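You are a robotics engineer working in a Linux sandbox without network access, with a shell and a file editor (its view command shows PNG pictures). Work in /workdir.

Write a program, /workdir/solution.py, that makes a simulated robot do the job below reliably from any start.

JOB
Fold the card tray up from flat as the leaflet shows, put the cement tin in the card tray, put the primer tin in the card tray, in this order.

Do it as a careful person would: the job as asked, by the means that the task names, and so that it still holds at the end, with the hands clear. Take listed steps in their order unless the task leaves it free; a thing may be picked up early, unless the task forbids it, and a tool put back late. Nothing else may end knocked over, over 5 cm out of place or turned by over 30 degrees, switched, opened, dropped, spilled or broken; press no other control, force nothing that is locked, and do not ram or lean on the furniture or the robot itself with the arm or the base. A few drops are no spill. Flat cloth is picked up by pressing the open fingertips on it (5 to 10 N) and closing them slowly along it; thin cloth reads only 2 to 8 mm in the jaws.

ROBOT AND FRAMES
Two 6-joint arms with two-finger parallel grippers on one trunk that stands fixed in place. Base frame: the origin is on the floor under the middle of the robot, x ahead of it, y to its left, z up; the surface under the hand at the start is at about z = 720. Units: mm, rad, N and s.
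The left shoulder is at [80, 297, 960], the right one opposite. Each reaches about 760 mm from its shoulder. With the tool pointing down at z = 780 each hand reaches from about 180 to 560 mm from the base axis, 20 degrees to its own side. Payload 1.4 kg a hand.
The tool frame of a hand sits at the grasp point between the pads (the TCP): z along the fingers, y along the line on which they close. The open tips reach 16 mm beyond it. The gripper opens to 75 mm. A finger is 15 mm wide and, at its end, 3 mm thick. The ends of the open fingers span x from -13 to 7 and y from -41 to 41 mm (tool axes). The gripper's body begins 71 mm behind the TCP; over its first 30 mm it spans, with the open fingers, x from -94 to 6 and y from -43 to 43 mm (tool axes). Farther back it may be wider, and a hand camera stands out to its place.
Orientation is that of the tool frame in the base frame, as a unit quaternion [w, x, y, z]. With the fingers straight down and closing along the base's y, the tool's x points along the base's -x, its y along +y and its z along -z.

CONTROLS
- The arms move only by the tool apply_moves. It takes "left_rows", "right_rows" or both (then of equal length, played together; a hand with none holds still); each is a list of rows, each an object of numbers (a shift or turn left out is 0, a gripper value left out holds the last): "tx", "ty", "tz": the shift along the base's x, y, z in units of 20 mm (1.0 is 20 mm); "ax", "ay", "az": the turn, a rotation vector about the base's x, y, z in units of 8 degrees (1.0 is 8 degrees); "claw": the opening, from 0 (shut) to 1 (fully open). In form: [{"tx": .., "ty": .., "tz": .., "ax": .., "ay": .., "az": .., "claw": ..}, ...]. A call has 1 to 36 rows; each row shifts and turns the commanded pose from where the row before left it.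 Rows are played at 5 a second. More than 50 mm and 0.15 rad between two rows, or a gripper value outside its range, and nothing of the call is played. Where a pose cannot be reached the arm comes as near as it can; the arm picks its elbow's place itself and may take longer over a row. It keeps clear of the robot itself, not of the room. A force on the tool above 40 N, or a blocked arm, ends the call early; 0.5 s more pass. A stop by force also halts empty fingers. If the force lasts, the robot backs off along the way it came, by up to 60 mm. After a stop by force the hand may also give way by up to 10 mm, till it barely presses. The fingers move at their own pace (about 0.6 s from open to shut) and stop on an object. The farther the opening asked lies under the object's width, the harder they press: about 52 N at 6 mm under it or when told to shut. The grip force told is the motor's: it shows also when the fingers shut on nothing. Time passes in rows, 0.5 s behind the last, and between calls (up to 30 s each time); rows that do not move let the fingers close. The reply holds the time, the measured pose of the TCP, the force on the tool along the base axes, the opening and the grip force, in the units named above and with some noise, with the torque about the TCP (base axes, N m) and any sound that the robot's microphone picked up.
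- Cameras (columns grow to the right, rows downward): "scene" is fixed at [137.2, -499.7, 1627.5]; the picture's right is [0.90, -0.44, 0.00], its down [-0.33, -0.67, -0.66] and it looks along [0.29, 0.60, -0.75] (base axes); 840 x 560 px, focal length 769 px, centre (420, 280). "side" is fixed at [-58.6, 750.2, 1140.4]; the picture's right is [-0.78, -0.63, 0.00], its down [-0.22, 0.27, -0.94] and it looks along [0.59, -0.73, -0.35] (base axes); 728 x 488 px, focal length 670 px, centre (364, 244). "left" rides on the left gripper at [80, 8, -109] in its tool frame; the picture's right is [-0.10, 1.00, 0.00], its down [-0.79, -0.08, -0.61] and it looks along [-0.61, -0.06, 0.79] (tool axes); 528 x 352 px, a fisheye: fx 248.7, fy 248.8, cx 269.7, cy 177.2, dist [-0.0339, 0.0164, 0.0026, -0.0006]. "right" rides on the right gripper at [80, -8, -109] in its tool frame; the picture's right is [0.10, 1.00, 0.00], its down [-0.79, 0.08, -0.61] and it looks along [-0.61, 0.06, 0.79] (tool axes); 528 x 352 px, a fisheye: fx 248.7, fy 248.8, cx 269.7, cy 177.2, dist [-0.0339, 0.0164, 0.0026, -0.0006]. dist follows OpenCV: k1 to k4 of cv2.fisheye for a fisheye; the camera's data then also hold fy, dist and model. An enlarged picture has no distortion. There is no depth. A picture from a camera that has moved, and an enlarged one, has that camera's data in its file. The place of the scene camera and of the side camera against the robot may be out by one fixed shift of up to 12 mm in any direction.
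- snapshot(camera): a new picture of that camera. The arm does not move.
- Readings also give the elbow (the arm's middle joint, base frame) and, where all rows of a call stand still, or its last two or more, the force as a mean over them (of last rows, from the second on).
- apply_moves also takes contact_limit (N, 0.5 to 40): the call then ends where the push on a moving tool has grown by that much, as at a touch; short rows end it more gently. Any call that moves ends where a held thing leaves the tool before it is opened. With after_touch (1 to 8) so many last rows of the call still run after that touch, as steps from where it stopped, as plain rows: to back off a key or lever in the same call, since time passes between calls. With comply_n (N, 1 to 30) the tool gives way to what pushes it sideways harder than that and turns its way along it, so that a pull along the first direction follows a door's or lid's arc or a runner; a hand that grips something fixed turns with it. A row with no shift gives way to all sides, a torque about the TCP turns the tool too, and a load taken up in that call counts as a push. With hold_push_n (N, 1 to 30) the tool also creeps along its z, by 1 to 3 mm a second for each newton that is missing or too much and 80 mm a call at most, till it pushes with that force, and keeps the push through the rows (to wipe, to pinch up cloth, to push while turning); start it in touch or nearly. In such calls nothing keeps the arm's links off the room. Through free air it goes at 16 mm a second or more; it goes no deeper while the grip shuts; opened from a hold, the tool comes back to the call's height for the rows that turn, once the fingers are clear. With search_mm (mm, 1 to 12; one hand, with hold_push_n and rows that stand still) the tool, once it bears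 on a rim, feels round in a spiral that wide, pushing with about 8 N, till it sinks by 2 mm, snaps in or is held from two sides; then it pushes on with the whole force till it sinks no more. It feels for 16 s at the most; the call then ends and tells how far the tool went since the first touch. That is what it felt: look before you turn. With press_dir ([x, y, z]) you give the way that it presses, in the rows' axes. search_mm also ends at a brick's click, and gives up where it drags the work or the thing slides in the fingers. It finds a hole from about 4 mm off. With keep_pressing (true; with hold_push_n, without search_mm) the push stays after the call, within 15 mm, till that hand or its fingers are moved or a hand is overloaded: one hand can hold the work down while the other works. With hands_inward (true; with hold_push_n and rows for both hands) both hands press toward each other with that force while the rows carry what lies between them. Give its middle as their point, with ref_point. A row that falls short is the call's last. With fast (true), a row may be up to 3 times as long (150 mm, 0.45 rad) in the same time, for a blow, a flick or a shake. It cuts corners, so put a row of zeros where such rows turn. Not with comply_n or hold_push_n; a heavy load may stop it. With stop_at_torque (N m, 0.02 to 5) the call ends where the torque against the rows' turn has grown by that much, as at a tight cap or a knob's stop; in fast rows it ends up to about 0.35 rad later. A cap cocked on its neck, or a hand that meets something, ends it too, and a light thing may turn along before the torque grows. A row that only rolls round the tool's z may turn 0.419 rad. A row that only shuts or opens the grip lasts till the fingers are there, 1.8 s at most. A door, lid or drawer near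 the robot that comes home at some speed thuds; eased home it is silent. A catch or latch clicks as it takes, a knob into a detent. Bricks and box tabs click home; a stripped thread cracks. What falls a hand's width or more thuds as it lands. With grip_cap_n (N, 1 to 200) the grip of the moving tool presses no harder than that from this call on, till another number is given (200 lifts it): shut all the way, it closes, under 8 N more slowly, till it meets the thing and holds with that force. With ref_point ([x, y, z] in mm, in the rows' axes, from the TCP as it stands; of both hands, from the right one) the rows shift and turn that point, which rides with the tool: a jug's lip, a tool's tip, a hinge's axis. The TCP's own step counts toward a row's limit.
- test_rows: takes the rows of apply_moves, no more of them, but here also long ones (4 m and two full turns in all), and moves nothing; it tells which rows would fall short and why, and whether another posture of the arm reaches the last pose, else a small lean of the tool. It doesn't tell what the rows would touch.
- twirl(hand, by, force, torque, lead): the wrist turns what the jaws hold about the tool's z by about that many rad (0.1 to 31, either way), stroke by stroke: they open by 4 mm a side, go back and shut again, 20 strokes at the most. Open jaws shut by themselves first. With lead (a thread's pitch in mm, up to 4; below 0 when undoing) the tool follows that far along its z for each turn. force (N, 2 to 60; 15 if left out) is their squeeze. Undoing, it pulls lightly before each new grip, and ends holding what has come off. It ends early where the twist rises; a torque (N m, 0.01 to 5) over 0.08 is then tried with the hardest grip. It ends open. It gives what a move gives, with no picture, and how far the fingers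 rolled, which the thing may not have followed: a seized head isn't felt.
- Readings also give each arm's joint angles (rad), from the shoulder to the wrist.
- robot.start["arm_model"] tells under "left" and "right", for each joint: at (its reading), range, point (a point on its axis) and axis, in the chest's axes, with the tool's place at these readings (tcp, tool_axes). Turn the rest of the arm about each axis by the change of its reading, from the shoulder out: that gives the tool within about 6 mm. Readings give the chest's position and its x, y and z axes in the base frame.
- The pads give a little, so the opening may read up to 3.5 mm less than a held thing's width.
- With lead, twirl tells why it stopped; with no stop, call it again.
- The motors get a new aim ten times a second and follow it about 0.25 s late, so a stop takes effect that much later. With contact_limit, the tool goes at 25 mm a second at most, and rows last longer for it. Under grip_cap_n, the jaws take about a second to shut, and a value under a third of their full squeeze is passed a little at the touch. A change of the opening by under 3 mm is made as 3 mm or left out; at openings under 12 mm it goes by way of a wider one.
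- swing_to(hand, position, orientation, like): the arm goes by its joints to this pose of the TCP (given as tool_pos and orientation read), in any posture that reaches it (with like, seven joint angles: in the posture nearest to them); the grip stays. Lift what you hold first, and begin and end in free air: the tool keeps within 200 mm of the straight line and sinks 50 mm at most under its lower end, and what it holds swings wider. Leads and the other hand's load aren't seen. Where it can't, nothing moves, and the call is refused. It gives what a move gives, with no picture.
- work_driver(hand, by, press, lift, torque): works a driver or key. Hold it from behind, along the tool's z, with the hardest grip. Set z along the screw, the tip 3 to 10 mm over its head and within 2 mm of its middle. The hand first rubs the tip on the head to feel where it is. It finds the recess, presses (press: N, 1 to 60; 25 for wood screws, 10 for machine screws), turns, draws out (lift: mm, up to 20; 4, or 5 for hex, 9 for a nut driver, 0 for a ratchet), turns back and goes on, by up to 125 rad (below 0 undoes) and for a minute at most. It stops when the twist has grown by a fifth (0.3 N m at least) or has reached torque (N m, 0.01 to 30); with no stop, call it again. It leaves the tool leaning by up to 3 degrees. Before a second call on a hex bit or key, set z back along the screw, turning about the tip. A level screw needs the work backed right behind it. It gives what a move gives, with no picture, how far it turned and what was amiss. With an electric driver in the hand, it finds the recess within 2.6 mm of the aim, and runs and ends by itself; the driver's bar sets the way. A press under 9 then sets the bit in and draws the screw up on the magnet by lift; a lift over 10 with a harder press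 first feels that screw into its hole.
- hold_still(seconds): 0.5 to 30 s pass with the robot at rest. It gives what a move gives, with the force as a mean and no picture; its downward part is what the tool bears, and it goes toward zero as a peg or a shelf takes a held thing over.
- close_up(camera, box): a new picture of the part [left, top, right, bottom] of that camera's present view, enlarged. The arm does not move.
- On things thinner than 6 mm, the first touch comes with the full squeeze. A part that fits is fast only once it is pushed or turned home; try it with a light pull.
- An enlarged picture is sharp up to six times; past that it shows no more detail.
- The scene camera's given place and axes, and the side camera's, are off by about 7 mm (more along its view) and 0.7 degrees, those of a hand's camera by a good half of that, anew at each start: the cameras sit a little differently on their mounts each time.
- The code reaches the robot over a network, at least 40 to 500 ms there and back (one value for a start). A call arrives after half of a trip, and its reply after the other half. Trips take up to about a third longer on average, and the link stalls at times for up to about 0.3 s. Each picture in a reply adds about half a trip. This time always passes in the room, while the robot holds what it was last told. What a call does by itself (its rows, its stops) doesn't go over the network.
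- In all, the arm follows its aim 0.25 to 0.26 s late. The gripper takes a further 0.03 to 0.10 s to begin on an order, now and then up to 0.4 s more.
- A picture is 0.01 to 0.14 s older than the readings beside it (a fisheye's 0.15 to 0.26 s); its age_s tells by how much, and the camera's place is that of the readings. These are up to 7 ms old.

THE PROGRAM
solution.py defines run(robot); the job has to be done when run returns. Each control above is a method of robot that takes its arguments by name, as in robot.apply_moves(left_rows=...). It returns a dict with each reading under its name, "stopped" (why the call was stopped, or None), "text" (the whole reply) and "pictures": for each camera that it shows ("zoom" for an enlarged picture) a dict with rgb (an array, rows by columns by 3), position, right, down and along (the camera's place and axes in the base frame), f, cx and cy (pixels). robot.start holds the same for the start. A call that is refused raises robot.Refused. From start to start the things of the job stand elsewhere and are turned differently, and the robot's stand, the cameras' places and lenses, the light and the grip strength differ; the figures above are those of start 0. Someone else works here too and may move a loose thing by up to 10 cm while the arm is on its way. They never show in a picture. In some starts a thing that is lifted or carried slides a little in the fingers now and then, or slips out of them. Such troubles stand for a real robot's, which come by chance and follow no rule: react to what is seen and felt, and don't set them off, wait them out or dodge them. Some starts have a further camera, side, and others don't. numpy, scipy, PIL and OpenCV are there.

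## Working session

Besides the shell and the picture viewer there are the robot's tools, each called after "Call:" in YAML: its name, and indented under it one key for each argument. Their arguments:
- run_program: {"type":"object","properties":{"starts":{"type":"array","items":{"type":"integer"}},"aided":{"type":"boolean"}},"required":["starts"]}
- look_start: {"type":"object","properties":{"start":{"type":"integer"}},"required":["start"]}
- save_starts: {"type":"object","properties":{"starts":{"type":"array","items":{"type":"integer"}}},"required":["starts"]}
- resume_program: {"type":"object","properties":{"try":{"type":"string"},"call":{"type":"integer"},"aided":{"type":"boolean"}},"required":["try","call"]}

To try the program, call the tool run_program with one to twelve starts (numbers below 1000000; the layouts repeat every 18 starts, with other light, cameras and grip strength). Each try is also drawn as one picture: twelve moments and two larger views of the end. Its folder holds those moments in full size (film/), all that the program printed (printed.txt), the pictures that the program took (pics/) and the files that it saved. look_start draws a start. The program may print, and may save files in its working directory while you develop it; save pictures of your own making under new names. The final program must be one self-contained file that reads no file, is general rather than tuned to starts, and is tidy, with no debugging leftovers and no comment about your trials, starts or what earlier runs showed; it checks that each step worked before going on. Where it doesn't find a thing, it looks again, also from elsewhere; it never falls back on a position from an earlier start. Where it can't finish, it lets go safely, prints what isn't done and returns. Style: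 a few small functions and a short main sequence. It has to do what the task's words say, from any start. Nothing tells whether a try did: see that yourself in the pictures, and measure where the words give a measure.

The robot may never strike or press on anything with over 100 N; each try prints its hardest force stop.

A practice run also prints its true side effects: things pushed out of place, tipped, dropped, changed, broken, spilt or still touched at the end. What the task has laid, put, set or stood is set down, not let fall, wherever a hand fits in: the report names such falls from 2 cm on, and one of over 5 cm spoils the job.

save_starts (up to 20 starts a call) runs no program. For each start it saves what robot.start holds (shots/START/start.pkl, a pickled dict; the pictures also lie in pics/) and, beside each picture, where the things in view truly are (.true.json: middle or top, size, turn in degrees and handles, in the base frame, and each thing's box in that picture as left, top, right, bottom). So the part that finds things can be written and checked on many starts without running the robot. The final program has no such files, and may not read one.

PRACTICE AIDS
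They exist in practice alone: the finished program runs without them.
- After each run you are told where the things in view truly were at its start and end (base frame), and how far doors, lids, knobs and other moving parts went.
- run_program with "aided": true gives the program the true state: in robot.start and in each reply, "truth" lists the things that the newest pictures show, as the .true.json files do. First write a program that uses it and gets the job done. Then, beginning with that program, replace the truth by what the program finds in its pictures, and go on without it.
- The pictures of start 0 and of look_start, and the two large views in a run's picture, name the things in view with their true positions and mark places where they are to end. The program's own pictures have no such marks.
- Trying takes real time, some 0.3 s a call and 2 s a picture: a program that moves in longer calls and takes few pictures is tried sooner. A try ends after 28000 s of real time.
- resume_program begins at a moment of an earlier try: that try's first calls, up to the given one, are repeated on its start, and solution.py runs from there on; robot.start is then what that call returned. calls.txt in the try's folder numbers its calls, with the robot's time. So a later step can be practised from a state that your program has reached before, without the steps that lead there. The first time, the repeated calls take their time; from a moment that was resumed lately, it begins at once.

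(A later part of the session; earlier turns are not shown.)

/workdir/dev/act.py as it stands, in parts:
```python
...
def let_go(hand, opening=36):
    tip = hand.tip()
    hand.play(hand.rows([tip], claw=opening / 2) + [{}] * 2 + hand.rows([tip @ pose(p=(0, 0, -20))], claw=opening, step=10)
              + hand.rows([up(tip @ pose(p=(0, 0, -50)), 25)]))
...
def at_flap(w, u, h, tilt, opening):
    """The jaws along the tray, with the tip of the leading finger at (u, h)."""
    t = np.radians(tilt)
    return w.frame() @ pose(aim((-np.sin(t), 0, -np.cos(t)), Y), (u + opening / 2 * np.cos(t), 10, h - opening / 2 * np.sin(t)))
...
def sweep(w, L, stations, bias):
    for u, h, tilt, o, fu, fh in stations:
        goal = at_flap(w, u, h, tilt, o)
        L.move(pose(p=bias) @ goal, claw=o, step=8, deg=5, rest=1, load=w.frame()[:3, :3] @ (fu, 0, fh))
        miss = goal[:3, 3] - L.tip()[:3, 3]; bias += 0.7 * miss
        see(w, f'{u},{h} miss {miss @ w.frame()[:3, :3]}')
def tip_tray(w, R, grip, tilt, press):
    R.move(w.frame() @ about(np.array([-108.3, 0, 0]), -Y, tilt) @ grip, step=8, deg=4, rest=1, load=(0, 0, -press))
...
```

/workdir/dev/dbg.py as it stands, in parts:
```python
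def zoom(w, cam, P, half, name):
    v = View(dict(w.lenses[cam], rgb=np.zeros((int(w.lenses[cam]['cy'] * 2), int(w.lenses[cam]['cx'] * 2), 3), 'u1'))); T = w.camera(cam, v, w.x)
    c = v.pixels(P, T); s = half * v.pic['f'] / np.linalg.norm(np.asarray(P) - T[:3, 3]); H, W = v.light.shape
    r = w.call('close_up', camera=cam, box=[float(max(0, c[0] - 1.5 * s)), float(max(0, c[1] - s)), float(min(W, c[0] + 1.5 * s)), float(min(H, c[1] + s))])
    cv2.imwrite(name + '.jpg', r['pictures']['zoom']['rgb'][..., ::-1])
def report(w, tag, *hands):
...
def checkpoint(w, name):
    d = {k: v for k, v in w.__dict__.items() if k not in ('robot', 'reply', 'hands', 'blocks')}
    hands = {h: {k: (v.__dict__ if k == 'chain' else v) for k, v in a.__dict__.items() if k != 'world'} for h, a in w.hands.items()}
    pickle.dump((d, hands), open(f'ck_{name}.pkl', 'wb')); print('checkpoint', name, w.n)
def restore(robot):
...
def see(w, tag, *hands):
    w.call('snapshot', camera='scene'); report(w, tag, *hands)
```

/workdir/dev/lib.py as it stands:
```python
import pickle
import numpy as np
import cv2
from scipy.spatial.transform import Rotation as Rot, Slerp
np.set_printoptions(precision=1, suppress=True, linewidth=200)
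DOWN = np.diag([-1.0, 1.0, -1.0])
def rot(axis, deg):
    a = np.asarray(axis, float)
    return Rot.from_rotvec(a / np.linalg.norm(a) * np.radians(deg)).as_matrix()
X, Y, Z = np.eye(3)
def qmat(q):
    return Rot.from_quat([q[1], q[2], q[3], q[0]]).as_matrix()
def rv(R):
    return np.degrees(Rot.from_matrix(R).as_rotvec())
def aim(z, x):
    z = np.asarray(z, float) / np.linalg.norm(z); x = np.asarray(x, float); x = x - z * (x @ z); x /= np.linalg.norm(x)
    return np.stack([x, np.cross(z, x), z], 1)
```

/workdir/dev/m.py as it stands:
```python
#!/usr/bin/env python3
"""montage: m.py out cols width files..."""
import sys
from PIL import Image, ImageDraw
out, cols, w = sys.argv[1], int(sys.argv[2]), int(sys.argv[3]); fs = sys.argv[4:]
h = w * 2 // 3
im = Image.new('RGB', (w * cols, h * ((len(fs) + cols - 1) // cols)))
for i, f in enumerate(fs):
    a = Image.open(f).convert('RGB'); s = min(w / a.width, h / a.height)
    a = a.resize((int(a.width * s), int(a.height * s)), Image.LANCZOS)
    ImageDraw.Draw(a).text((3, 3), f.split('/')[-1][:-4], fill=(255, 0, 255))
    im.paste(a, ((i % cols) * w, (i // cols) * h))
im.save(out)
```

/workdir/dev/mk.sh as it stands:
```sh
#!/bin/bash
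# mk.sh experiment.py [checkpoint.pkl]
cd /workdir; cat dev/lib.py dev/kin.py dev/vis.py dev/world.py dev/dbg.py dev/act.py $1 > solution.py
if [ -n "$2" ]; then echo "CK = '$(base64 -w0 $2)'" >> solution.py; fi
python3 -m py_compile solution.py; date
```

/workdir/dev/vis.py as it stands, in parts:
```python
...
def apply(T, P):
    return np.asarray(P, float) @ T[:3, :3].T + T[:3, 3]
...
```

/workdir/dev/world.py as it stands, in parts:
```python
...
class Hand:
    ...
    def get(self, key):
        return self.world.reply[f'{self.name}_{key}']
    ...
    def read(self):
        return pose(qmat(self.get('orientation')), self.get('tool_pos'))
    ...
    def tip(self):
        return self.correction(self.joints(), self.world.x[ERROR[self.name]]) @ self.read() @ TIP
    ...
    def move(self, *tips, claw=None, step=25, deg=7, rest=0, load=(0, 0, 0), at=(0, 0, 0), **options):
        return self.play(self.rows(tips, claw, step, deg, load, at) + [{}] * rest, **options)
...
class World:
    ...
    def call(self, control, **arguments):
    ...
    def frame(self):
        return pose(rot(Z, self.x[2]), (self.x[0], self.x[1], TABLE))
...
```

View /workdir/start0/pics/000_scene.png

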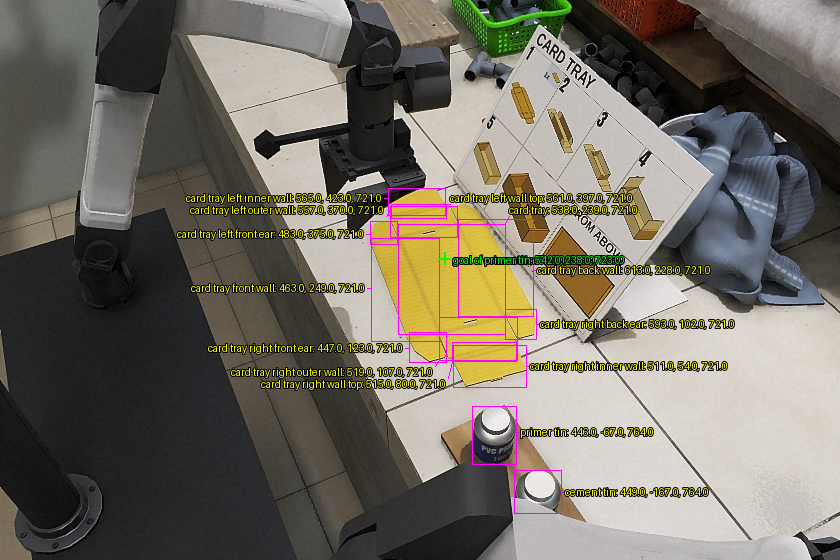

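```bash
cd /workdir; cat > dev/e26.py <<'EOF'
def run(robot):
    w = restore(robot); L, R = w.hands['left'], w.hands['right']
    for o in (28, 21, 16, 12):
        L.move(at_flap(w, 110.5 - o, 15, 0, o), claw=o, step=5, rest=2, load=w.frame()[:3, :3] @ (0, 0, -2)); see(w, f'o{o}', L)
    zoom(w, 'right', apply(w.frame(), (100, 0, 20)), 60, 'z0')
    L.move(at_flap(w, 101, 15, 0, 9), claw=0, step=5, rest=5, grip_cap_n=15, load=(0, 0, -4)); see(w, 'cap15', L)
    zoom(w, 'right', apply(w.frame(), (100, 0, 20)), 60, 'z1')
    L.move(at_flap(w, 101, 15, 0, 9), step=5, rest=3, load=(0, 0, -12)); see(w, 'down12', L)
    L.move(at_flap(w, 101, 15, 0, 9), step=5, rest=3, load=(0, 0, -20), grip_cap_n=30); see(w, 'down20', L)
    zoom(w, 'right', apply(w.frame(), (100, 0, 20)), 60, 'z2')
    L.move(at_flap(w, 101, 15, 0, 9), step=5, rest=1)
    let_go(L); see(w, 'free', L)
EOF
dev/mk.sh dev/e26.py runs/038_start17/ck_down.pkl
```

```text
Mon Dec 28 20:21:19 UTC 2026
```

Call:
resume_program:
  try: "038_start17"
  call: 207
  aided: true

```text
start 17: the program crashed; ended at 366 s after 9 calls; force stops 0; side effects: sales tray left front ear is still touched; sales tray left back ear is still touched; sales tray right side is still touched; sales tray right inner is still touched; picture: runs/039_start17/film.png
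truly, at the start (base frame, mm): card tray middle [421.0, 262.0, 721.0], turned -91.0 degrees; cement tin middle [475.0, -132.0, 764.0], turned 69.0 degrees; card tray inside top [425.0, 262.0, 723.0], turned -91.0 degrees; primer tin middle [382.0, -96.0, 764.0], turned 69.0 degrees; blue t-shirt middle [463.0, -406.0, 765.0], its own corners (two of the hem, then the upper outer ends) [[563.0, -450.0, 722.0], [530.0, -431.0, 721.0], [560.0, -366.0, 750.0], [560.0, -381.0, 724.0]], the middle of its top edge [405.0, -384.0, 798.0], 12% lying open; card tray front wall middle [345.0, 263.0, 721.0], turned to -0.0 degrees (shut 90.0, open 0.0); card tray right front ear middle [345.0, 136.0, 721.0], turned to 0.0 degrees (shut 90.0, open 0.0); card tray right outer wall middle [419.0, 129.0, 721.0], turned to 0.0 degrees (shut 90.0, open 0.0); card tray right wall top middle [418.0, 102.0, 721.0], turned to -0.0 degrees (shut 90.0, open 0.0); card tray left front ear middle [349.0, 390.0, 721.0], turned to 0.0 degrees (shut 90.0, open 0.0); card tray right inner wall middle [418.0, 75.0, 721.0], turned to -0.0 degrees (shut 90.0, open 0.0); card tray back wall middle [497.0, 260.0, 721.0], turned to -0.0 degrees (shut 90.0, open 0.0); card tray right back ear middle [493.0, 133.0, 721.0], turned to 0.0 degrees (shut 90.0, open 0.0); card tray left outer wall middle [423.0, 394.0, 721.0], turned to 0.0 degrees (shut 90.0, open 0.0); card tray left wall top middle [424.0, 421.0, 721.0], turned to -0.0 degrees (shut 90.0, open 0.0); card tray left back ear middle [497.0, 387.0, 721.0], turned to 0.0 degrees (shut 90.0, open 0.0)
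truly, at the end (base frame, mm): card tray middle [413.0, 263.0, 721.0], turned 109.0 degrees; cement tin middle [475.0, -132.0, 764.0], turned 69.0 degrees; card tray inside top [409.0, 261.0, 723.0], turned 109.0 degrees; primer tin middle [382.0, -96.0, 764.0], turned 69.0 degrees; card tray right inner wall middle [381.0, 357.0, 749.0], turned to 106.5 degrees (shut 90.0, open 0.0); card tray right outer wall middle [378.0, 365.0, 746.0], turned to 90.3 degrees (shut 90.0, open 0.0); card tray right back ear middle [352.0, 352.0, 744.0], turned to 89.7 degrees (shut 90.0, open 0.0); card tray right wall top middle [379.0, 362.0, 771.0], turned to 68.2 degrees (shut 90.0, open 0.0); card tray left back ear middle [420.0, 155.0, 744.0], turned to 91.7 degrees (shut 90.0, open 0.0); card tray left front ear middle [474.0, 173.0, 744.0], turned to 91.3 degrees (shut 90.0, open 0.0); card tray left outer wall middle [456.0, 137.0, 722.0], turned to 0.4 degrees (shut 90.0, open 0.0); card tray right front ear middle [406.0, 371.0, 744.0], turned to 89.7 degrees (shut 90.0, open 0.0); card tray left wall top middle [465.0, 111.0, 722.0], turned to 0.0 degrees (shut 90.0, open 0.0); card tray left inner wall middle [474.0, 86.0, 722.0], turned to 0.0 degrees (shut 90.0, open 0.0); card tray back wall middle [365.0, 246.0, 746.0], turned to 91.6 degrees (shut 90.0, open 0.0); card tray front wall middle [461.0, 279.0, 746.0], turned to 91.6 degrees (shut 90.0, open 0.0)
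truly, parts that move: card tray front wall turns from 90 (shut) to 0 (open) degrees: -0 at the start, -0 to 92.5 on the way, 91.6 at the end; card tray right front ear turns from 90 (shut) to 0 (open) degrees: 0 at the start, 0 to 90 on the way, 89.7 at the end; card tray right outer wall turns from 90 (shut) to 0 (open) degrees: 0 at the start, 0 to 90.5 on the way, 90.3 at the end; card tray right wall top turns from 90 (shut) to 0 (open) degrees: -0 at the start, -0 to 70.5 on the way, 68.2 at the end; card tray left front ear turns from 90 (shut) to 0 (open) degrees: 0 at the start, 0 to 91.5 on the way, 91.3 at the end; card tray right inner wall turns from 90 (shut) to 0 (open) degrees: -0 at the start, -0 to 106.5 on the way, 106.5 at the end; card tray back wall turns from 90 (shut) to 0 (open) degrees: -0 at the start, -0 to 92.7 on the way, 91.6 at the end; card tray right back ear turns from 90 (shut) to 0 (open) degrees: 0 at the start, 0 to 90 on the way, 89.7 at the end
o28 [413 263 722] 109.0 t0 bw=91 fw=91 lbe=91 lfe=91 rbe=89 rfe=89 riw=82 row=87 rwt=70 | l [96.2  8.5 14.5] z[ -1.   0. -57.] F[ 1. -0.  2.] o29.1
o21 [413 263 721] 109.0 t0 bw=91 fw=91 lbe=91 lfe=91 rbe=89 rfe=89 riw=94 row=88 rwt=67 | l [99.5  8.6 14.2] z[ -0.   0. -57.] F[-1. -0.  0.] o21.1
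o16 [413 263 721] 109.0 t0 bw=91 fw=91 lbe=91 lfe=91 rbe=89 rfe=89 riw=101 row=89 rwt=68 | l [102.2   8.5  14.3] z[ -0.   0. -57.] F[ 0. -1.  0.] o16.4
o12 [413 263 721] 109.0 t0 bw=91 fw=91 lbe=91 lfe=91 rbe=89 rfe=89 riw=106 row=90 rwt=68 | l [103.5   8.5  13.9] z[ -0.   0. -57.] F[ 1. -1.  0.] o12.5
Traceback (most recent call last):
  File "solution.py", line 652, in run
    zoom(w, 'right', apply(w.frame(), (100, 0, 20)), 60, 'z0')
    ~~~~^^^^^^^^^^^^^^^^^^^^^^^^^^^^^^^^^^^^^^^^^^^^^^^^^^^^^^
  File "solution.py", line 462, in zoom
    r = w.call('close_up', camera=cam, box=[float(max(0, c[0] - 1.5 * s)), float(max(0, c[1] - s)), float(min(W, c[0] + 1.5 * s)), float(min(H, c[1] + s))])
  File "solution.py", line 368, in call
    reply = getattr(self.robot, control)(**arguments)
Refused: 539.0 is not a number from 0 to 528
```

```bash
cd /workdir; python3 - <<'EOF'
import re
s=open('dev/dbg.py').read()
s=s.replace("    r = w.call('close_up'","    if not (0 < c[0] < W and 0 < c[1] < H): return print('zoom off', c)\n    r = w.call('close_up'")
open('dev/dbg.py','w').write(s)
s=open('dev/e26.py').read()
s=s.replace("zoom(w, 'right', apply(w.frame(), (100, 0, 20)), 60,","zoom(w, 'side', apply(w.frame(), (100, 0, 25)), 60,")
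open('dev/e26.py','w').write(s)
EOF
dev/mk.sh dev/e26.py runs/038_start17/ck_down.pkl
```

```text
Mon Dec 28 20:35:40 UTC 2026
```

Call:
resume_program:
  try: "038_start17"
  call: 207
  aided: true

```text
start 17: the program ran to its end; ended at 377 s after 20 calls; force stops 0; side effects: sales tray left front ear is still touched; sales tray left back ear is still touched; picture: runs/040_start17/film.png
truly, at the start (base frame, mm): card tray middle [421.0, 262.0, 721.0], turned -91.0 degrees; cement tin middle [475.0, -132.0, 764.0], turned 69.0 degrees; card tray inside top [425.0, 262.0, 723.0], turned -91.0 degrees; primer tin middle [382.0, -96.0, 764.0], turned 69.0 degrees; blue t-shirt middle [463.0, -406.0, 765.0], its own corners (two of the hem, then the upper outer ends) [[563.0, -450.0, 722.0], [530.0, -431.0, 721.0], [560.0, -366.0, 750.0], [560.0, -381.0, 724.0]], the middle of its top edge [405.0, -384.0, 798.0], 12% lying open; card tray front wall middle [345.0, 263.0, 721.0], turned to -0.0 degrees (shut 90.0, open 0.0); card tray right front ear middle [345.0, 136.0, 721.0], turned to 0.0 degrees (shut 90.0, open 0.0); card tray right outer wall middle [419.0, 129.0, 721.0], turned to 0.0 degrees (shut 90.0, open 0.0); card tray right wall top middle [418.0, 102.0, 721.0], turned to -0.0 degrees (shut 90.0, open 0.0); card tray left front ear middle [349.0, 390.0, 721.0], turned to 0.0 degrees (shut 90.0, open 0.0); card tray right inner wall middle [418.0, 75.0, 721.0], turned to -0.0 degrees (shut 90.0, open 0.0); card tray back wall middle [497.0, 260.0, 721.0], turned to -0.0 degrees (shut 90.0, open 0.0); card tray right back ear middle [493.0, 133.0, 721.0], turned to 0.0 degrees (shut 90.0, open 0.0); card tray left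 outer wall middle [423.0, 394.0, 721.0], turned to 0.0 degrees (shut 90.0, open 0.0); card tray left wall top middle [424.0, 421.0, 721.0], turned to -0.0 degrees (shut 90.0, open 0.0); card tray left back ear middle [497.0, 387.0, 721.0], turned to 0.0 degrees (shut 90.0, open 0.0)
truly, at the end (base frame, mm): card tray middle [413.0, 263.0, 721.0], turned 109.0 degrees; cement tin middle [475.0, -132.0, 764.0], turned 69.0 degrees; card tray inside top [409.0, 261.0, 723.0], turned 109.0 degrees; primer tin middle [382.0, -96.0, 764.0], turned 69.0 degrees; card tray left back ear middle [420.0, 155.0, 744.0], turned to 91.7 degrees (shut 90.0, open 0.0); card tray left front ear middle [474.0, 173.0, 743.0], turned to 91.4 degrees (shut 90.0, open 0.0); card tray left outer wall middle [456.0, 137.0, 722.0], turned to 0.4 degrees (shut 90.0, open 0.0); card tray right inner wall middle [375.0, 374.0, 775.0], turned to 65.6 degrees (shut 90.0, open 0.0); card tray left wall top middle [465.0, 112.0, 722.0], turned to 0.0 degrees (shut 90.0, open 0.0); card tray right wall top middle [368.0, 394.0, 762.0], turned to 39.5 degrees (shut 90.0, open 0.0); card tray left inner wall middle [474.0, 87.0, 722.0], turned to 0.0 degrees (shut 90.0, open 0.0); card tray right back ear middle [352.0, 354.0, 744.0], turned to 87.6 degrees (shut 90.0, open 0.0); card tray right outer wall middle [373.0, 380.0, 740.0], turned to 50.3 degrees (shut 90.0, open 0.0); card tray right front ear middle [406.0, 372.0, 743.0], turned to 87.6 degrees (shut 90.0, open 0.0); card tray back wall middle [365.0, 246.0, 746.0], turned to 91.6 degrees (shut 90.0, open 0.0); card tray front wall middle [461.0, 279.0, 746.0], turned to 91.7 degrees (shut 90.0, open 0.0)
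truly, parts that move: card tray front wall turns from 90 (shut) to 0 (open) degrees: -0 at the start, -0 to 91.8 on the way, 91.7 at the end; card tray right front ear turns from 90 (shut) to 0 (open) degrees: 0 at the start, 0 to 87.6 on the way, 87.6 at the end; card tray right outer wall turns from 90 (shut) to 0 (open) degrees: 0 at the start, 0 to 90.1 on the way, 50.3 at the end; card tray right wall top turns from 90 (shut) to 0 (open) degrees: -0 at the start, -0 to 71.8 on the way, 39.5 at the end; card tray left front ear turns from 90 (shut) to 0 (open) degrees: 0 at the start, 0 to 91.4 on the way, 91.4 at the end; card tray right inner wall turns from 90 (shut) to 0 (open) degrees: -0 at the start, -0 to 111.3 on the way, 65.6 at the end; card tray back wall turns from 90 (shut) to 0 (open) degrees: -0 at the start, -0 to 91.7 on the way, 91.6 at the end; card tray right back ear turns from 90 (shut) to 0 (open) degrees: 0 at the start, 0 to 87.6 on the way, 87.6 at the end
o28 [413 263 722] 109.0 t0 bw=91 fw=91 lbe=91 lfe=91 riw=80 row=89 rwt=71 | l [95.5  8.5 14.3] z[ -1.   0. -57.] F[0. 0. 1.] o28.1
o21 [413 263 722] 109.0 t0 bw=91 fw=91 lbe=91 lfe=91 riw=91 row=88 rwt=70 | l [99.9  8.4 14.1] z[ -0.   0. -57.] F[-1. -0.  0.] o21.3
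o16 [413 263 721] 109.0 t0 bw=91 fw=91 lbe=91 lfe=91 riw=103 row=89 rwt=68 | l [100.8   8.3  14.2] z[ -0.   0. -57.] F[ 1.  0. -0.] o16.9
o12 [413 263 721] 109.0 t0 bw=91 fw=91 lbe=91 lfe=91 riw=109 row=89 rwt=68 | l [104.4   8.3  13.6] z[  0.  -0. -57.] F[0. 1. 0.] o10.4
cap15 [413 263 721] 109.0 t0 bw=91 fw=91 lbe=91 lfe=91 riw=111 row=90 rwt=68 | l [105.4   7.9  13.7] z[  0.  -0. -57.] F[ 0. -1.  2.] o8.8
down12 [413 263 721] 109.0 t0 bw=91 fw=91 lbe=91 lfe=91 riw=111 row=90 rwt=68 | l [105.1   8.   13.4] z[  0.  -0. -57.] F[ 2.  1. 10.] o8.8
down20 [413 263 721] 109.0 t0 bw=91 fw=91 lbe=91 lfe=91 riw=111 row=90 rwt=68 | l [105.7   8.2  12.8] z[  0.   0. -57.] F[ 1.  2. 16.] o8.6
free [413 263 721] 109.0 t0 bw=91 fw=91 lbe=91 lfe=91 rbe=87 riw=65 row=50 rwt=39 | l [104.    9.1  88.3] z[ -0.   1. -57.] F[ 0. -0. -2.] o35.6
```

```bash
cd /workdir; ls runs/040_start17; python3 dev/m.py /tmp/a.jpg 3 520 runs/040_start17/z0.jpg runs/040_start17/z1.jpg runs/040_start17/z2.jpg; cat runs/040_start17/log.txt; cat runs/040_start17/calls.txt | tail -22 | cut -c1-200
```

```text
calls.txt
film
film.png
log.txt
pics
printed.txt
solution.py
z0.jpg
z1.jpg
z2.jpg
208 l 5 [-4.8  8.8  5.5  2.9  1.2 -0.2] [28] {} -> [375.3 355.7 734.3] [  0.  -1. -57.] F [0. 0. 1.] o 28.1 1.2 
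210 l 3 [-1.1  3.2  0.  -0.   0.   0. ] [21] {} -> [374.  360.  734.1] [ -0.  -0. -57.] F [-1. -0.  0.] o 21.3 0.8 
212 l 3 [-0.8  2.3 -0.  -0.  -0.  -0. ] [16] {} -> [373.8 360.8 734.2] [  0.  -0. -57.] F [ 1.  0. -0.] o 16.9 1.4 
214 l 3 [-0.7  1.8  0.  -0.  -0.   0. ] [12] {} -> [372.7 364.2 733.6] [ -0.   0. -57.] F [0. 1. 0.] o 10.4 1.4 
217 l 6 [-1.2  0.9 -3.   0.   0.1 -0. ] [0] {'grip_c': 15} -> [372.7 365.3 733.7] [ -0.   0. -57.] F [ 0. -1.  2.] o 8.8 22.5 
220 l 6 [ -3.9  -0.1 -12.1   0.2   0.5  -0. ] [] {} -> [372.7 365.  733.4] [ -0.   0. -57.] F [ 2.  1. 10.] o 8.8 21.9 
222 l 6 [ -4.4  -0.2 -11.9   0.2   0.5  -0. ] [] {'grip_c': 30} -> [372.4 365.5 732.8] [ -0.   0. -57.] F [ 1.  2. 16.] o 8.6 41.2 
225 l 8 [10.1  0.2 30.1 -0.4 -1.3  0. ] [] {} -> [372.  365.  734.1] [ -0.  -0. -57.] F [-2.  1. -1.] o 8.6 40.9 
226 l 9 [ 0.8  0.1 74.7 -0.   0.1  0.3] [18, 36] {} -> [372.1 363.6 808.3] [ -1.  -0. -57.] F [ 0. -0. -2.] o 35.6 0.0 
206 359.1 s apply_moves
207 359.2 s snapshot
208 360.8 s apply_moves
209 360.9 s snapshot
210 362.1 s apply_moves
211 362.2 s snapshot
212 364.1 s apply_moves
213 364.2 s snapshot
214 365.4 s apply_moves
215 365.5 s snapshot
216 365.7 s close_up
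217 367.5 s apply_moves
218 367.7 s snapshot
219 367.9 s close_up
220 369.7 s apply_moves
221 369.8 s snapshot
222 371.6 s apply_moves
223 371.7 s snapshot
224 371.9 s close_up
225 374.1 s apply_moves
226 376.5 s apply_moves
227 376.6 s snapshot
```

View /tmp/a.jpg

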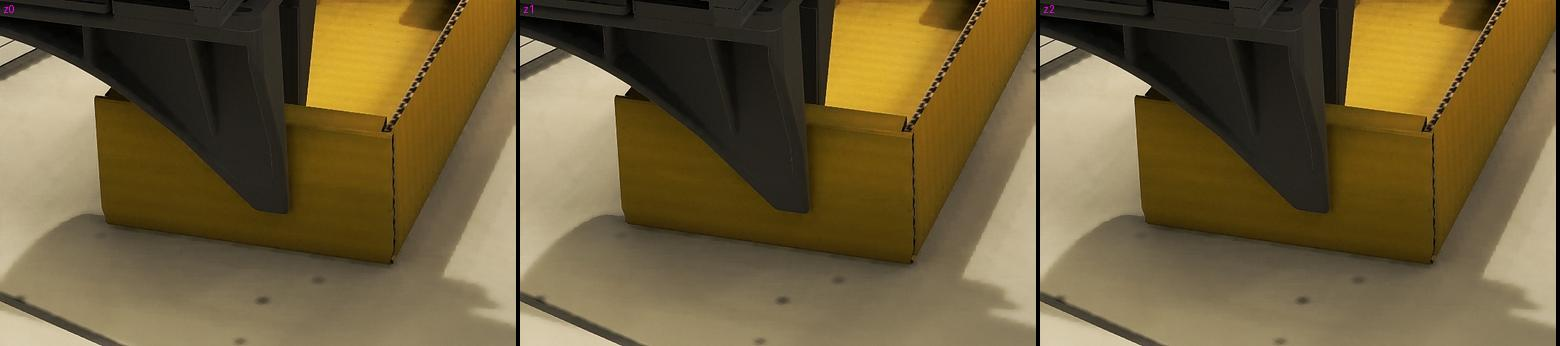

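```bash
cd /workdir
cat > dev/e27.py <<'EOF'
def run(robot):
    w = restore(robot); L, R = w.hands['left'], w.hands['right']
    grip = np.linalg.inv(w.frame()) @ R.tip()
    tip_tray(w, R, grip, -3, 8)
    bias = np.zeros(3)
    sweep(w, L, ((150, 64, 50, 25, -1.5, 0.7), (122, 76, 50, 38, -2, 0), (98, 68, 50, 38, -3.5, -1), (90, 56, 40, 30, -3.5, -5), (88, 46, 25, 26, -3, -9), (88, 34, 10, 24, -2, -9), (90, 16, 0, 21, 0, -5)), bias)
    report(w, 'down', L, R); checkpoint(w, 'down')
    for o in (16, 12):
        L.move(at_flap(w, 110.5 - o, 15, 0, o), claw=o, step=5, rest=2, load=w.frame()[:3, :3] @ (0, 0, -2)); see(w, f'o{o}', L)
    L.move(at_flap(w, 101, 15, 0, 9), claw=0, step=5, rest=5, grip_cap_n=15, load=(0, 0, -4)); see(w, 'cap15', L)
    zoom(w, 'side', apply(w.frame(), (100, 0, 25)), 60, 'z1')
    let_go(L); see(w, 'free', L)
EOF
dev/mk.sh dev/e27.py runs/038_start17/ck_ready.pkl
```

```text
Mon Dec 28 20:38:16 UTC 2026
```

Call:
resume_program:
  try: "038_start17"
  call: 194
  aided: true

```text
start 17: the program ran to its end; ended at 368 s after 24 calls; force stops 0; side effects: sales tray left front ear is still touched; sales tray left back ear is still touched; picture: runs/041_start17/film.png
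truly, at the start (base frame, mm): card tray middle [421.0, 262.0, 721.0], turned -91.0 degrees; cement tin middle [475.0, -132.0, 764.0], turned 69.0 degrees; card tray inside top [425.0, 262.0, 723.0], turned -91.0 degrees; primer tin middle [382.0, -96.0, 764.0], turned 69.0 degrees; blue t-shirt middle [463.0, -406.0, 765.0], its own corners (two of the hem, then the upper outer ends) [[563.0, -450.0, 722.0], [530.0, -431.0, 721.0], [560.0, -366.0, 750.0], [560.0, -381.0, 724.0]], the middle of its top edge [405.0, -384.0, 798.0], 12% lying open; card tray front wall middle [345.0, 263.0, 721.0], turned to -0.0 degrees (shut 90.0, open 0.0); card tray right front ear middle [345.0, 136.0, 721.0], turned to 0.0 degrees (shut 90.0, open 0.0); card tray right outer wall middle [419.0, 129.0, 721.0], turned to 0.0 degrees (shut 90.0, open 0.0); card tray right wall top middle [418.0, 102.0, 721.0], turned to -0.0 degrees (shut 90.0, open 0.0); card tray left front ear middle [349.0, 390.0, 721.0], turned to 0.0 degrees (shut 90.0, open 0.0); card tray right inner wall middle [418.0, 75.0, 721.0], turned to -0.0 degrees (shut 90.0, open 0.0); card tray back wall middle [497.0, 260.0, 721.0], turned to -0.0 degrees (shut 90.0, open 0.0); card tray right back ear middle [493.0, 133.0, 721.0], turned to 0.0 degrees (shut 90.0, open 0.0); card tray left outer wall middle [423.0, 394.0, 721.0], turned to 0.0 degrees (shut 90.0, open 0.0); card tray left wall top middle [424.0, 421.0, 721.0], turned to -0.0 degrees (shut 90.0, open 0.0); card tray left back ear middle [497.0, 387.0, 721.0], turned to 0.0 degrees (shut 90.0, open 0.0)
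truly, at the end (base frame, mm): card tray middle [412.0, 263.0, 721.0], turned 110.0 degrees; cement tin middle [475.0, -132.0, 764.0], turned 69.0 degrees; card tray inside top [408.0, 262.0, 723.0], turned 110.0 degrees; primer tin middle [382.0, -96.0, 764.0], turned 69.0 degrees; card tray left back ear middle [420.0, 155.0, 744.0], turned to 91.5 degrees (shut 90.0, open 0.0); card tray left front ear middle [474.0, 174.0, 744.0], turned to 91.3 degrees (shut 90.0, open 0.0); card tray left outer wall middle [457.0, 138.0, 722.0], turned to 0.9 degrees (shut 90.0, open 0.0); card tray right inner wall middle [372.0, 375.0, 779.0], turned to 33.5 degrees (shut 90.0, open 0.0); card tray left wall top middle [466.0, 113.0, 722.0], turned to 0.0 degrees (shut 90.0, open 0.0); card tray right wall top middle [365.0, 393.0, 762.0], turned to 57.4 degrees (shut 90.0, open 0.0); card tray left inner wall middle [475.0, 88.0, 723.0], turned to 0.0 degrees (shut 90.0, open 0.0); card tray right back ear middle [349.0, 353.0, 744.0], turned to 87.4 degrees (shut 90.0, open 0.0); card tray right outer wall middle [370.0, 379.0, 740.0], turned to 50.3 degrees (shut 90.0, open 0.0); card tray right front ear middle [403.0, 372.0, 744.0], turned to 87.5 degrees (shut 90.0, open 0.0); card tray back wall middle [364.0, 246.0, 746.0], turned to 91.4 degrees (shut 90.0, open 0.0); card tray front wall middle [460.0, 280.0, 746.0], turned to 91.5 degrees (shut 90.0, open 0.0)
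truly, parts that move: card tray front wall turns from 90 (shut) to 0 (open) degrees: -0 at the start, -0 to 92.5 on the way, 91.5 at the end; card tray right front ear turns from 90 (shut) to 0 (open) degrees: 0 at the start, 0 to 90 on the way, 87.5 at the end; card tray right outer wall turns from 90 (shut) to 0 (open) degrees: 0 at the start, 0 to 90.6 on the way, 50.3 at the end; card tray right wall top turns from 90 (shut) to 0 (open) degrees: -0 at the start, -0 to 100.4 on the way, 57.4 at the end; card tray left front ear turns from 90 (shut) to 0 (open) degrees: 0 at the start, 0 to 91.3 on the way, 91.3 at the end; card tray right inner wall turns from 90 (shut) to 0 (open) degrees: -0 at the start, -0 to 58.7 on the way, 33.5 at the end; card tray back wall turns from 90 (shut) to 0 (open) degrees: -0 at the start, -0 to 92.7 on the way, 91.4 at the end; card tray right back ear turns from 90 (shut) to 0 (open) degrees: 0 at the start, 0 to 90 on the way, 87.4 at the end
150,64 miss [ 4.6 -1.  -6.4] [412 263 722] 110.0 t1 bw=91 fw=91 lbe=91 lfe=91 rbe=87 rfe=87 row=52 rwt=26
122,76 miss [ 1.1 -1.   1.4] [412 263 722] 110.0 t1 bw=91 fw=91 lbe=91 lfe=91 rbe=88 rfe=88 row=70 rwt=27
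98,68 miss [ 3.3 -0.8 -0. ] [412 263 722] 110.0 t1 bw=91 fw=91 lbe=91 lfe=91 rbe=89 rfe=89 row=90 rwt=33
90,56 miss [ 1.2 -0.3  0.4] [412 263 722] 110.0 t1 bw=91 fw=91 lbe=91 lfe=91 rbe=90 rfe=90 riw=7 row=90 rwt=64
88,46 miss [ 0.2 -0.2  4.6] [412 263 722] 110.0 t0 bw=91 fw=91 lbe=91 lfe=91 rbe=90 rfe=90 riw=11 row=90 rwt=100
88,34 miss [ 1.7 -0.2 -0.5] [412 263 721] 110.0 t0 bw=91 fw=91 lbe=91 lfe=91 rbe=90 rfe=90 riw=28 row=90 rwt=100
90,16 miss [-0.7  0.5 -5.8] [412 263 721] 110.0 t0 bw=91 fw=91 lbe=91 lfe=91 rbe=89 rfe=89 riw=55 row=90 rwt=100
down [412 263 721] 110.0 t0 bw=91 fw=91 lbe=91 lfe=91 rbe=89 rfe=89 riw=55 row=90 rwt=100 | l [101.2   9.5  21.8] z[ -2.   1. -57.] F[-1. -2.  6.] o19.8 | r [-103.4  -12.8    2.3] z[ -1. -37. -44.] F[-1. -4.  8.] o2.3
checkpoint down 209
o16 [412 263 721] 110.0 t0 bw=91 fw=91 lbe=91 lfe=91 rbe=89 rfe=89 riw=57 row=89 rwt=99 | l [99.7  9.8 21.9] z[ -2.   1. -57.] F[0. 2. 5.] o18.5
o12 [412 263 721] 110.0 t0 bw=91 fw=91 lbe=91 lfe=91 rbe=89 rfe=89 riw=58 row=89 rwt=98 | l [100.2   9.7  21.9] z[ -2.   1. -57.] F[0. 3. 5.] o17.9
cap15 [412 263 721] 110.0 t0 bw=91 fw=91 lbe=91 lfe=91 rbe=89 rfe=89 riw=58 row=89 rwt=98 | l [100.5   9.7  21.6] z[ -2.   1. -57.] F[1. 1. 6.] o18.2
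free [412 263 721] 110.0 t0 bw=91 fw=91 lbe=91 lfe=91 rbe=87 rfe=87 riw=33 row=50 rwt=57 | l [101.8  10.3  96. ] z[ -3.   2. -57.] F[ 0. -0. -3.] o35.6
```

```bash
cd /workdir; tail -5 runs/041_start17/log.txt
cat > dev/e27.py <<'EOF'
def run(robot):
    w = restore(robot); L, R = w.hands['left'], w.hands['right']
    grip = np.linalg.inv(w.frame()) @ R.tip()
    tip_tray(w, R, grip, -3, 8)
    bias = np.zeros(3)
    sweep(w, L, ((150, 64, 50, 25, -1.5, 0.7), (122, 76, 50, 38, -2, 0), (98, 68, 50, 38, -3.5, -1), (90, 56, 40, 30, -3.5, -5), (88, 46, 25, 26, -3, -9), (72, 42, 20, 42, -4, -4), (70, 26, 8, 42, -3, -4), (74, 12, 0, 38, -2, -2)), bias)
    report(w, 'down', L, R); checkpoint(w, 'down')
    for o in (28, 22, 16, 12):
        L.move(at_flap(w, 110.5 - o, 12, 0, o), claw=o, step=5, rest=2); see(w, f'o{o}', L)
    L.move(at_flap(w, 101, 12, 0, 9), claw=0, step=5, rest=5, grip_cap_n=25); see(w, 'cap25', L)
    zoom(w, 'side', apply(w.frame(), (100, 0, 25)), 60, 'z1')
    let_go(L); see(w, 'free', L); checkpoint(w, 'end1')
EOF
dev/mk.sh dev/e27.py runs/038_start17/ck_ready.pkl
```

```text
208 l 4 [  0.7   4.  -10.3  10.1   3.2  -0. ] [21] {} -> [372.5 360.8 741.8] [ -0.  -3. -57.] F [-1. -2.  6.] o 19.8 1.4 
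210 l 4 [ 1.2 -6.8  4.  -0.  -0.2  0. ] [16] {} -> [372.8 359.3 741.9] [ -0.  -2. -57.] F [0. 2. 5.] o 18.5 29.2 
212 l 3 [-0.6  1.9  0.  -0.  -0.   0. ] [12] {} -> [372.7 359.7 741.9] [ -0.  -2. -57.] F [0. 3. 5.] o 17.9 58.7 
214 l 6 [-1.2  0.9 -3.   0.   0.1 -0. ] [0] {'grip_c': 15} -> [372.6 360.  741.6] [ -0.  -2. -57.] F [1. 1. 6.] o 18.2 19.2 
217 l 9 [ 3.1 -2.2 88.3 -2.4 -0.1  0.4] [18, 36] {} -> [371.6 361.1 816. ] [ -1.  -3. -57.] F [ 0. -0. -3.] o 35.6 0.0 
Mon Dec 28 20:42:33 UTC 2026
```

Call:
resume_program:
  try: "038_start17"
  call: 194
  aided: true

```text
start 17: the program ran to its end; ended at 373 s after 30 calls; force stops 0; side effects: sales tray left front ear is still touched; sales tray left back ear is still touched; picture: runs/042_start17/film.png
truly, at the start (base frame, mm): card tray middle [421.0, 262.0, 721.0], turned -91.0 degrees; cement tin middle [475.0, -132.0, 764.0], turned 69.0 degrees; card tray inside top [425.0, 262.0, 723.0], turned -91.0 degrees; primer tin middle [382.0, -96.0, 764.0], turned 69.0 degrees; blue t-shirt middle [463.0, -406.0, 765.0], its own corners (two of the hem, then the upper outer ends) [[563.0, -450.0, 722.0], [530.0, -431.0, 721.0], [560.0, -366.0, 750.0], [560.0, -381.0, 724.0]], the middle of its top edge [405.0, -384.0, 798.0], 12% lying open; card tray front wall middle [345.0, 263.0, 721.0], turned to -0.0 degrees (shut 90.0, open 0.0); card tray right front ear middle [345.0, 136.0, 721.0], turned to 0.0 degrees (shut 90.0, open 0.0); card tray right outer wall middle [419.0, 129.0, 721.0], turned to 0.0 degrees (shut 90.0, open 0.0); card tray right wall top middle [418.0, 102.0, 721.0], turned to -0.0 degrees (shut 90.0, open 0.0); card tray left front ear middle [349.0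, 390.0, 721.0], turned to 0.0 degrees (shut 90.0, open 0.0); card tray right inner wall middle [418.0, 75.0, 721.0], turned to -0.0 degrees (shut 90.0, open 0.0); card tray back wall middle [497.0, 260.0, 721.0], turned to -0.0 degrees (shut 90.0, open 0.0); card tray right back ear middle [493.0, 133.0, 721.0], turned to 0.0 degrees (shut 90.0, open 0.0); card tray left outer wall middle [423.0, 394.0, 721.0], turned to 0.0 degrees (shut 90.0, open 0.0); card tray left wall top middle [424.0, 421.0, 721.0], turned to -0.0 degrees (shut 90.0, open 0.0); card tray left back ear middle [497.0, 387.0, 721.0], turned to 0.0 degrees (shut 90.0, open 0.0)
truly, at the end (base frame, mm): card tray middle [413.0, 263.0, 722.0], turned 110.0 degrees; cement tin middle [475.0, -132.0, 764.0], turned 69.0 degrees; card tray inside top [410.0, 262.0, 723.0], turned 110.0 degrees; primer tin middle [382.0, -96.0, 764.0], turned 69.0 degrees; card tray left back ear middle [422.0, 155.0, 744.0], turned to 91.9 degrees (shut 90.0, open 0.0); card tray left front ear middle [476.0, 175.0, 744.0], turned to 91.6 degrees (shut 90.0, open 0.0); card tray left outer wall middle [458.0, 139.0, 722.0], turned to -0.1 degrees (shut 90.0, open 0.0); card tray right wall top middle [378.0, 362.0, 770.0], turned to 81.7 degrees (shut 90.0, open 0.0); card tray left wall top middle [468.0, 113.0, 722.0], turned to 0.0 degrees (shut 90.0, open 0.0); card tray right inner wall middle [379.0, 359.0, 747.0], turned to 97.3 degrees (shut 90.0, open 0.0); card tray right outer wall middle [377.0, 365.0, 746.0], turned to 89.5 degrees (shut 90.0, open 0.0); card tray right back ear middle [351.0, 352.0, 744.0], turned to 89.4 degrees (shut 90.0, open 0.0); card tray left inner wall middle [477.0, 88.0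, 722.0], turned to 0.0 degrees (shut 90.0, open 0.0); card tray back wall middle [366.0, 246.0, 746.0], turned to 91.5 degrees (shut 90.0, open 0.0); card tray front wall middle [461.0, 280.0, 746.0], turned to 91.6 degrees (shut 90.0, open 0.0); leaflet middle [630.0, 233.0, 853.0], turned -93.0 degrees
truly, parts that move: card tray front wall turns from 90 (shut) to 0 (open) degrees: -0 at the start, -0 to 91.8 on the way, 91.6 at the end; card tray right front ear turns from 90 (shut) to 0 (open) degrees: 0 at the start, 0 to 87.8 on the way, 87.8 at the end; card tray right outer wall turns from 90 (shut) to 0 (open) degrees: 0 at the start, 0 to 90.5 on the way, 89.5 at the end; card tray right wall top turns from 90 (shut) to 0 (open) degrees: -0 at the start, -0 to 100.1 on the way, 81.7 at the end; card tray left front ear turns from 90 (shut) to 0 (open) degrees: 0 at the start, 0 to 91.6 on the way, 91.6 at the end; card tray right inner wall turns from 90 (shut) to 0 (open) degrees: -0 at the start, -0 to 98.8 on the way, 97.3 at the end; card tray back wall turns from 90 (shut) to 0 (open) degrees: -0 at the start, -0 to 91.9 on the way, 91.5 at the end; card tray right back ear turns from 90 (shut) to 0 (open) degrees: 0 at the start, 0 to 90 on the way, 89.4 at the end
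150,64 miss [ 4.6 -1.  -6.4] [412 263 722] 110.0 t1 bw=91 fw=91 lbe=91 lfe=91 rbe=87 row=52 rwt=26
122,76 miss [ 1.1 -1.1  1.1] [412 263 722] 110.0 t1 bw=91 fw=91 lbe=91 lfe=91 rbe=88 row=70 rwt=27
98,68 miss [ 3.3 -0.9  0. ] [412 263 722] 110.0 t1 bw=91 fw=91 lbe=91 lfe=91 rbe=89 row=90 rwt=33
90,56 miss [ 1.1 -0.1  0.5] [412 263 722] 110.0 t1 bw=91 fw=91 lbe=91 lfe=91 rbe=90 riw=7 row=90 rwt=64
88,46 miss [ 0.  -0.1  4.4] [412 263 722] 110.0 t0 bw=91 fw=91 lbe=91 lfe=91 rbe=90 riw=11 row=90 rwt=99
72,42 miss [ 3.  -1.1  1.6] [412 263 722] 110.0 t0 bw=91 fw=91 lbe=91 lfe=91 rbe=90 riw=6 row=90 rwt=95
70,26 miss [ 2.8 -0.6 -1.6] [412 263 722] 110.0 t0 bw=91 fw=91 lbe=91 lfe=91 rbe=90 riw=18 row=90 rwt=100
74,12 miss [ 2.1  1.6 -5.9] [412 262 722] 110.0 t0 bw=91 fw=91 lbe=91 lfe=91 rbe=90 riw=33 row=90 rwt=100
down [412 262 722] 110.0 t0 bw=91 fw=91 lbe=91 lfe=91 rbe=90 riw=33 row=90 rwt=100 | l [90.9  8.4 17.9] z[ -3.   1. -57.] F[-0. -0.  3.] o37.7 | r [-103.8  -12.9    2.4] z[ -1. -37. -44.] F[-1. -4.  7.] o2.3
checkpoint down 211
o28 [413 262 722] 110.0 t0 bw=91 fw=91 lbe=91 lfe=91 rbe=89 riw=47 row=90 rwt=99 | l [94.5  8.5 17.3] z[ -1.   0. -57.] F[2. 1. 1.] o27.8
o22 [413 262 721] 110.0 t0 bw=91 fw=91 lbe=91 lfe=91 rbe=89 riw=66 row=88 rwt=93 | l [98.8  8.4 17. ] z[ -0.   0. -57.] F[-2.  0.  2.] o20.3
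  STOP stopped in row 3 (left hand): the held thing left the tool; the commanded pose is now the measured one
o16 [414 263 722] 110.0 t0 bw=91 fw=91 lbe=91 lfe=91 rbe=89 riw=92 row=88 rwt=76 | l [101.4   8.2  17.8] z[ -1.   0. -57.] F[ 2.  0. -0.] o16.4
  NOTE heard: click
o12 [414 263 722] 110.0 t0 bw=91 fw=91 lbe=91 lfe=91 rbe=89 riw=98 row=89 rwt=80 | l [104.1   8.5  15.3] z[ -0.  -0. -57.] F[ 1. -1.  1.] o12.5
cap25 [413 263 722] 110.0 t0 bw=91 fw=91 lbe=91 lfe=91 rbe=89 riw=98 row=89 rwt=81 | l [104.5   8.3  14.6] z[  0.  -0. -57.] F[0. 0. 2.] o8.8
free [413 263 722] 110.0 t0 bw=91 fw=91 lbe=91 lfe=91 rbe=89 riw=97 row=89 rwt=81 | l [105.7  10.   87.5] z[  0.   0. -57.] F[-1. -1. -2.] o35.9
checkpoint end1 224
```

```bash
cd /workdir
python3 - <<'EOF'
import json,glob,pickle
for s in range(18):
    t=json.load(open(glob.glob(f'shots/{s}/pics/*scene.true.json')[0]))
    t=t if isinstance(t,list) else t.get('things',t)
    d={a['name']:a for a in t}
    st=pickle.load(open(f'shots/{s}/start.pkl','rb'))
    f=lambda n:(d[n].get('centre') or d[n].get('middle'))[:2] if n in d else None
    print(s,list(st['pictures']),f('card tray'),d['card tray'].get('yaw'),f('cement tin'),f('primer tin'),f('leaflet'),f('blue t-shirt'), st['left_tool_pos'], st['right_tool_pos'])
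EOF
dev/mk.sh dev/e14.py
```

```text
0 ['scene', 'right', 'left', 'side'] [538.0, 239.0] -98.0 [449.0, -167.0] [446.0, -67.0] None [564.0, -406.0] [374.5, 238.5, 930.6] [363.7, -469.9, 929.3]
1 ['scene', 'right', 'left', 'side'] [427.0, 320.0] -101.0 [460.0, -123.0] [371.0, -77.0] None [513.0, -406.0] [315.5, 312.1, 933.2] [389.1, -421.6, 927.3]
2 ['scene', 'right', 'left', 'side'] [470.0, 183.0] -90.0 [418.0, -167.0] [472.0, -251.0] None [513.0, -506.0] [252.9, 475.5, 967.3] [270.5, -451.4, 1001.6]
3 ['scene', 'right', 'left', 'side'] [515.0, 175.0] -96.0 [521.0, -180.0] [453.0, -254.0] None [563.0, -506.0] [255.9, 471.4, 992.6] [336.7, -518.3, 933.7]
4 ['scene', 'right', 'left', 'side'] [406.0, 227.0] -74.0 [454.0, -227.0] [530.0, -161.0] None [464.0, -506.0] [347.9, 183.2, 933.2] [356.0, -489.2, 931.8]
5 ['scene', 'right', 'left', 'side'] [393.0, 189.0] -105.0 [367.0, -176.0] [444.0, -112.0] None [463.0, -406.0] [354.8, 175.7, 933.0] [357.2, -487.4, 932.6]
6 ['scene', 'right', 'left', 'side'] [444.0, 86.0] -84.0 [438.0, -319.0] [389.0, -232.0] None [463.0, -556.0] [282.5, 435.0, 986.9] [238.3, -489.1, 970.9]
7 ['scene', 'right', 'left', 'side'] [465.0, 178.0] -77.0 [504.0, -233.0] [408.0, -203.0] None [513.0, -506.0] [354.2, 177.7, 932.5] [339.9, -517.3, 928.9]
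8 ['scene', 'right', 'left', 'side'] [448.0, 215.0] 112.0 [503.0, -155.0] [597.0, -121.0] None [513.0, -456.0] [333.8, 212.4, 956.1] [358.3, -483.8, 933.4]
9 ['scene', 'right', 'left', 'side'] [387.0, 292.0] 64.0 [475.0, -94.0] [375.0, -104.0] None [464.0, -406.0] [356.1, 307.8, 931.3] [302.4, -390.4, 971.9]
10 ['scene', 'right', 'left', 'side'] [383.0, 128.0] -105.0 [565.0, -157.0] [466.0, -148.0] None [463.0, -506.0] [256.8, 92.3, 1007.3] [334.3, -516.4, 931.6]
11 ['scene', 'right', 'left', 'side'] [466.0, 311.0] -99.0 [520.0, -46.0] [614.0, -14.0] None [514.0, -356.0] [323.4, 317.6, 983.4] [301.9, -388.8, 961.4]
12 ['scene', 'right', 'left', 'side'] [483.0, 283.0] -82.0 [483.0, -102.0] [526.0, -12.0] None [513.0, -356.0] [251.8, 592.5, 933.0] [300.8, -399.7, 990.7]
13 ['scene', 'right', 'left', 'side'] [442.0, 273.0] -95.0 [483.0, -54.0] [573.0, -97.0] [650.0, 240.0] [463.0, -406.0] [325.6, 221.8, 988.7] [375.1, -441.9, 929.3]
14 ['scene', 'right', 'left', 'side'] [377.0, 121.0] -110.0 [530.0, -112.0] [432.0, -128.0] None [463.0, -456.0] [357.4, 165.5, 934.5] [270.8, -450.1, 983.4]
15 ['scene', 'right', 'left', 'side'] [382.0, 384.0] 106.0 [346.0, -28.0] [445.0, -45.0] None [463.0, -356.0] [270.9, 360.8, 1001.5] [404.7, -370.6, 927.4]
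16 ['scene', 'right', 'left', 'side'] [488.0, 136.0] -65.0 [533.0, -253.0] [440.0, -217.0] None None [370.8, 132.0, 932.3] [258.9, -470.4, 988.8]
17 ['scene', 'right', 'left', 'side'] [421.0, 262.0] -91.0 [475.0, -132.0] [382.0, -96.0] None [463.0, -406.0] [326.7, 220.7, 932.0] [375.4, -449.2, 931.8]
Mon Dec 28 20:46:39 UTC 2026
```

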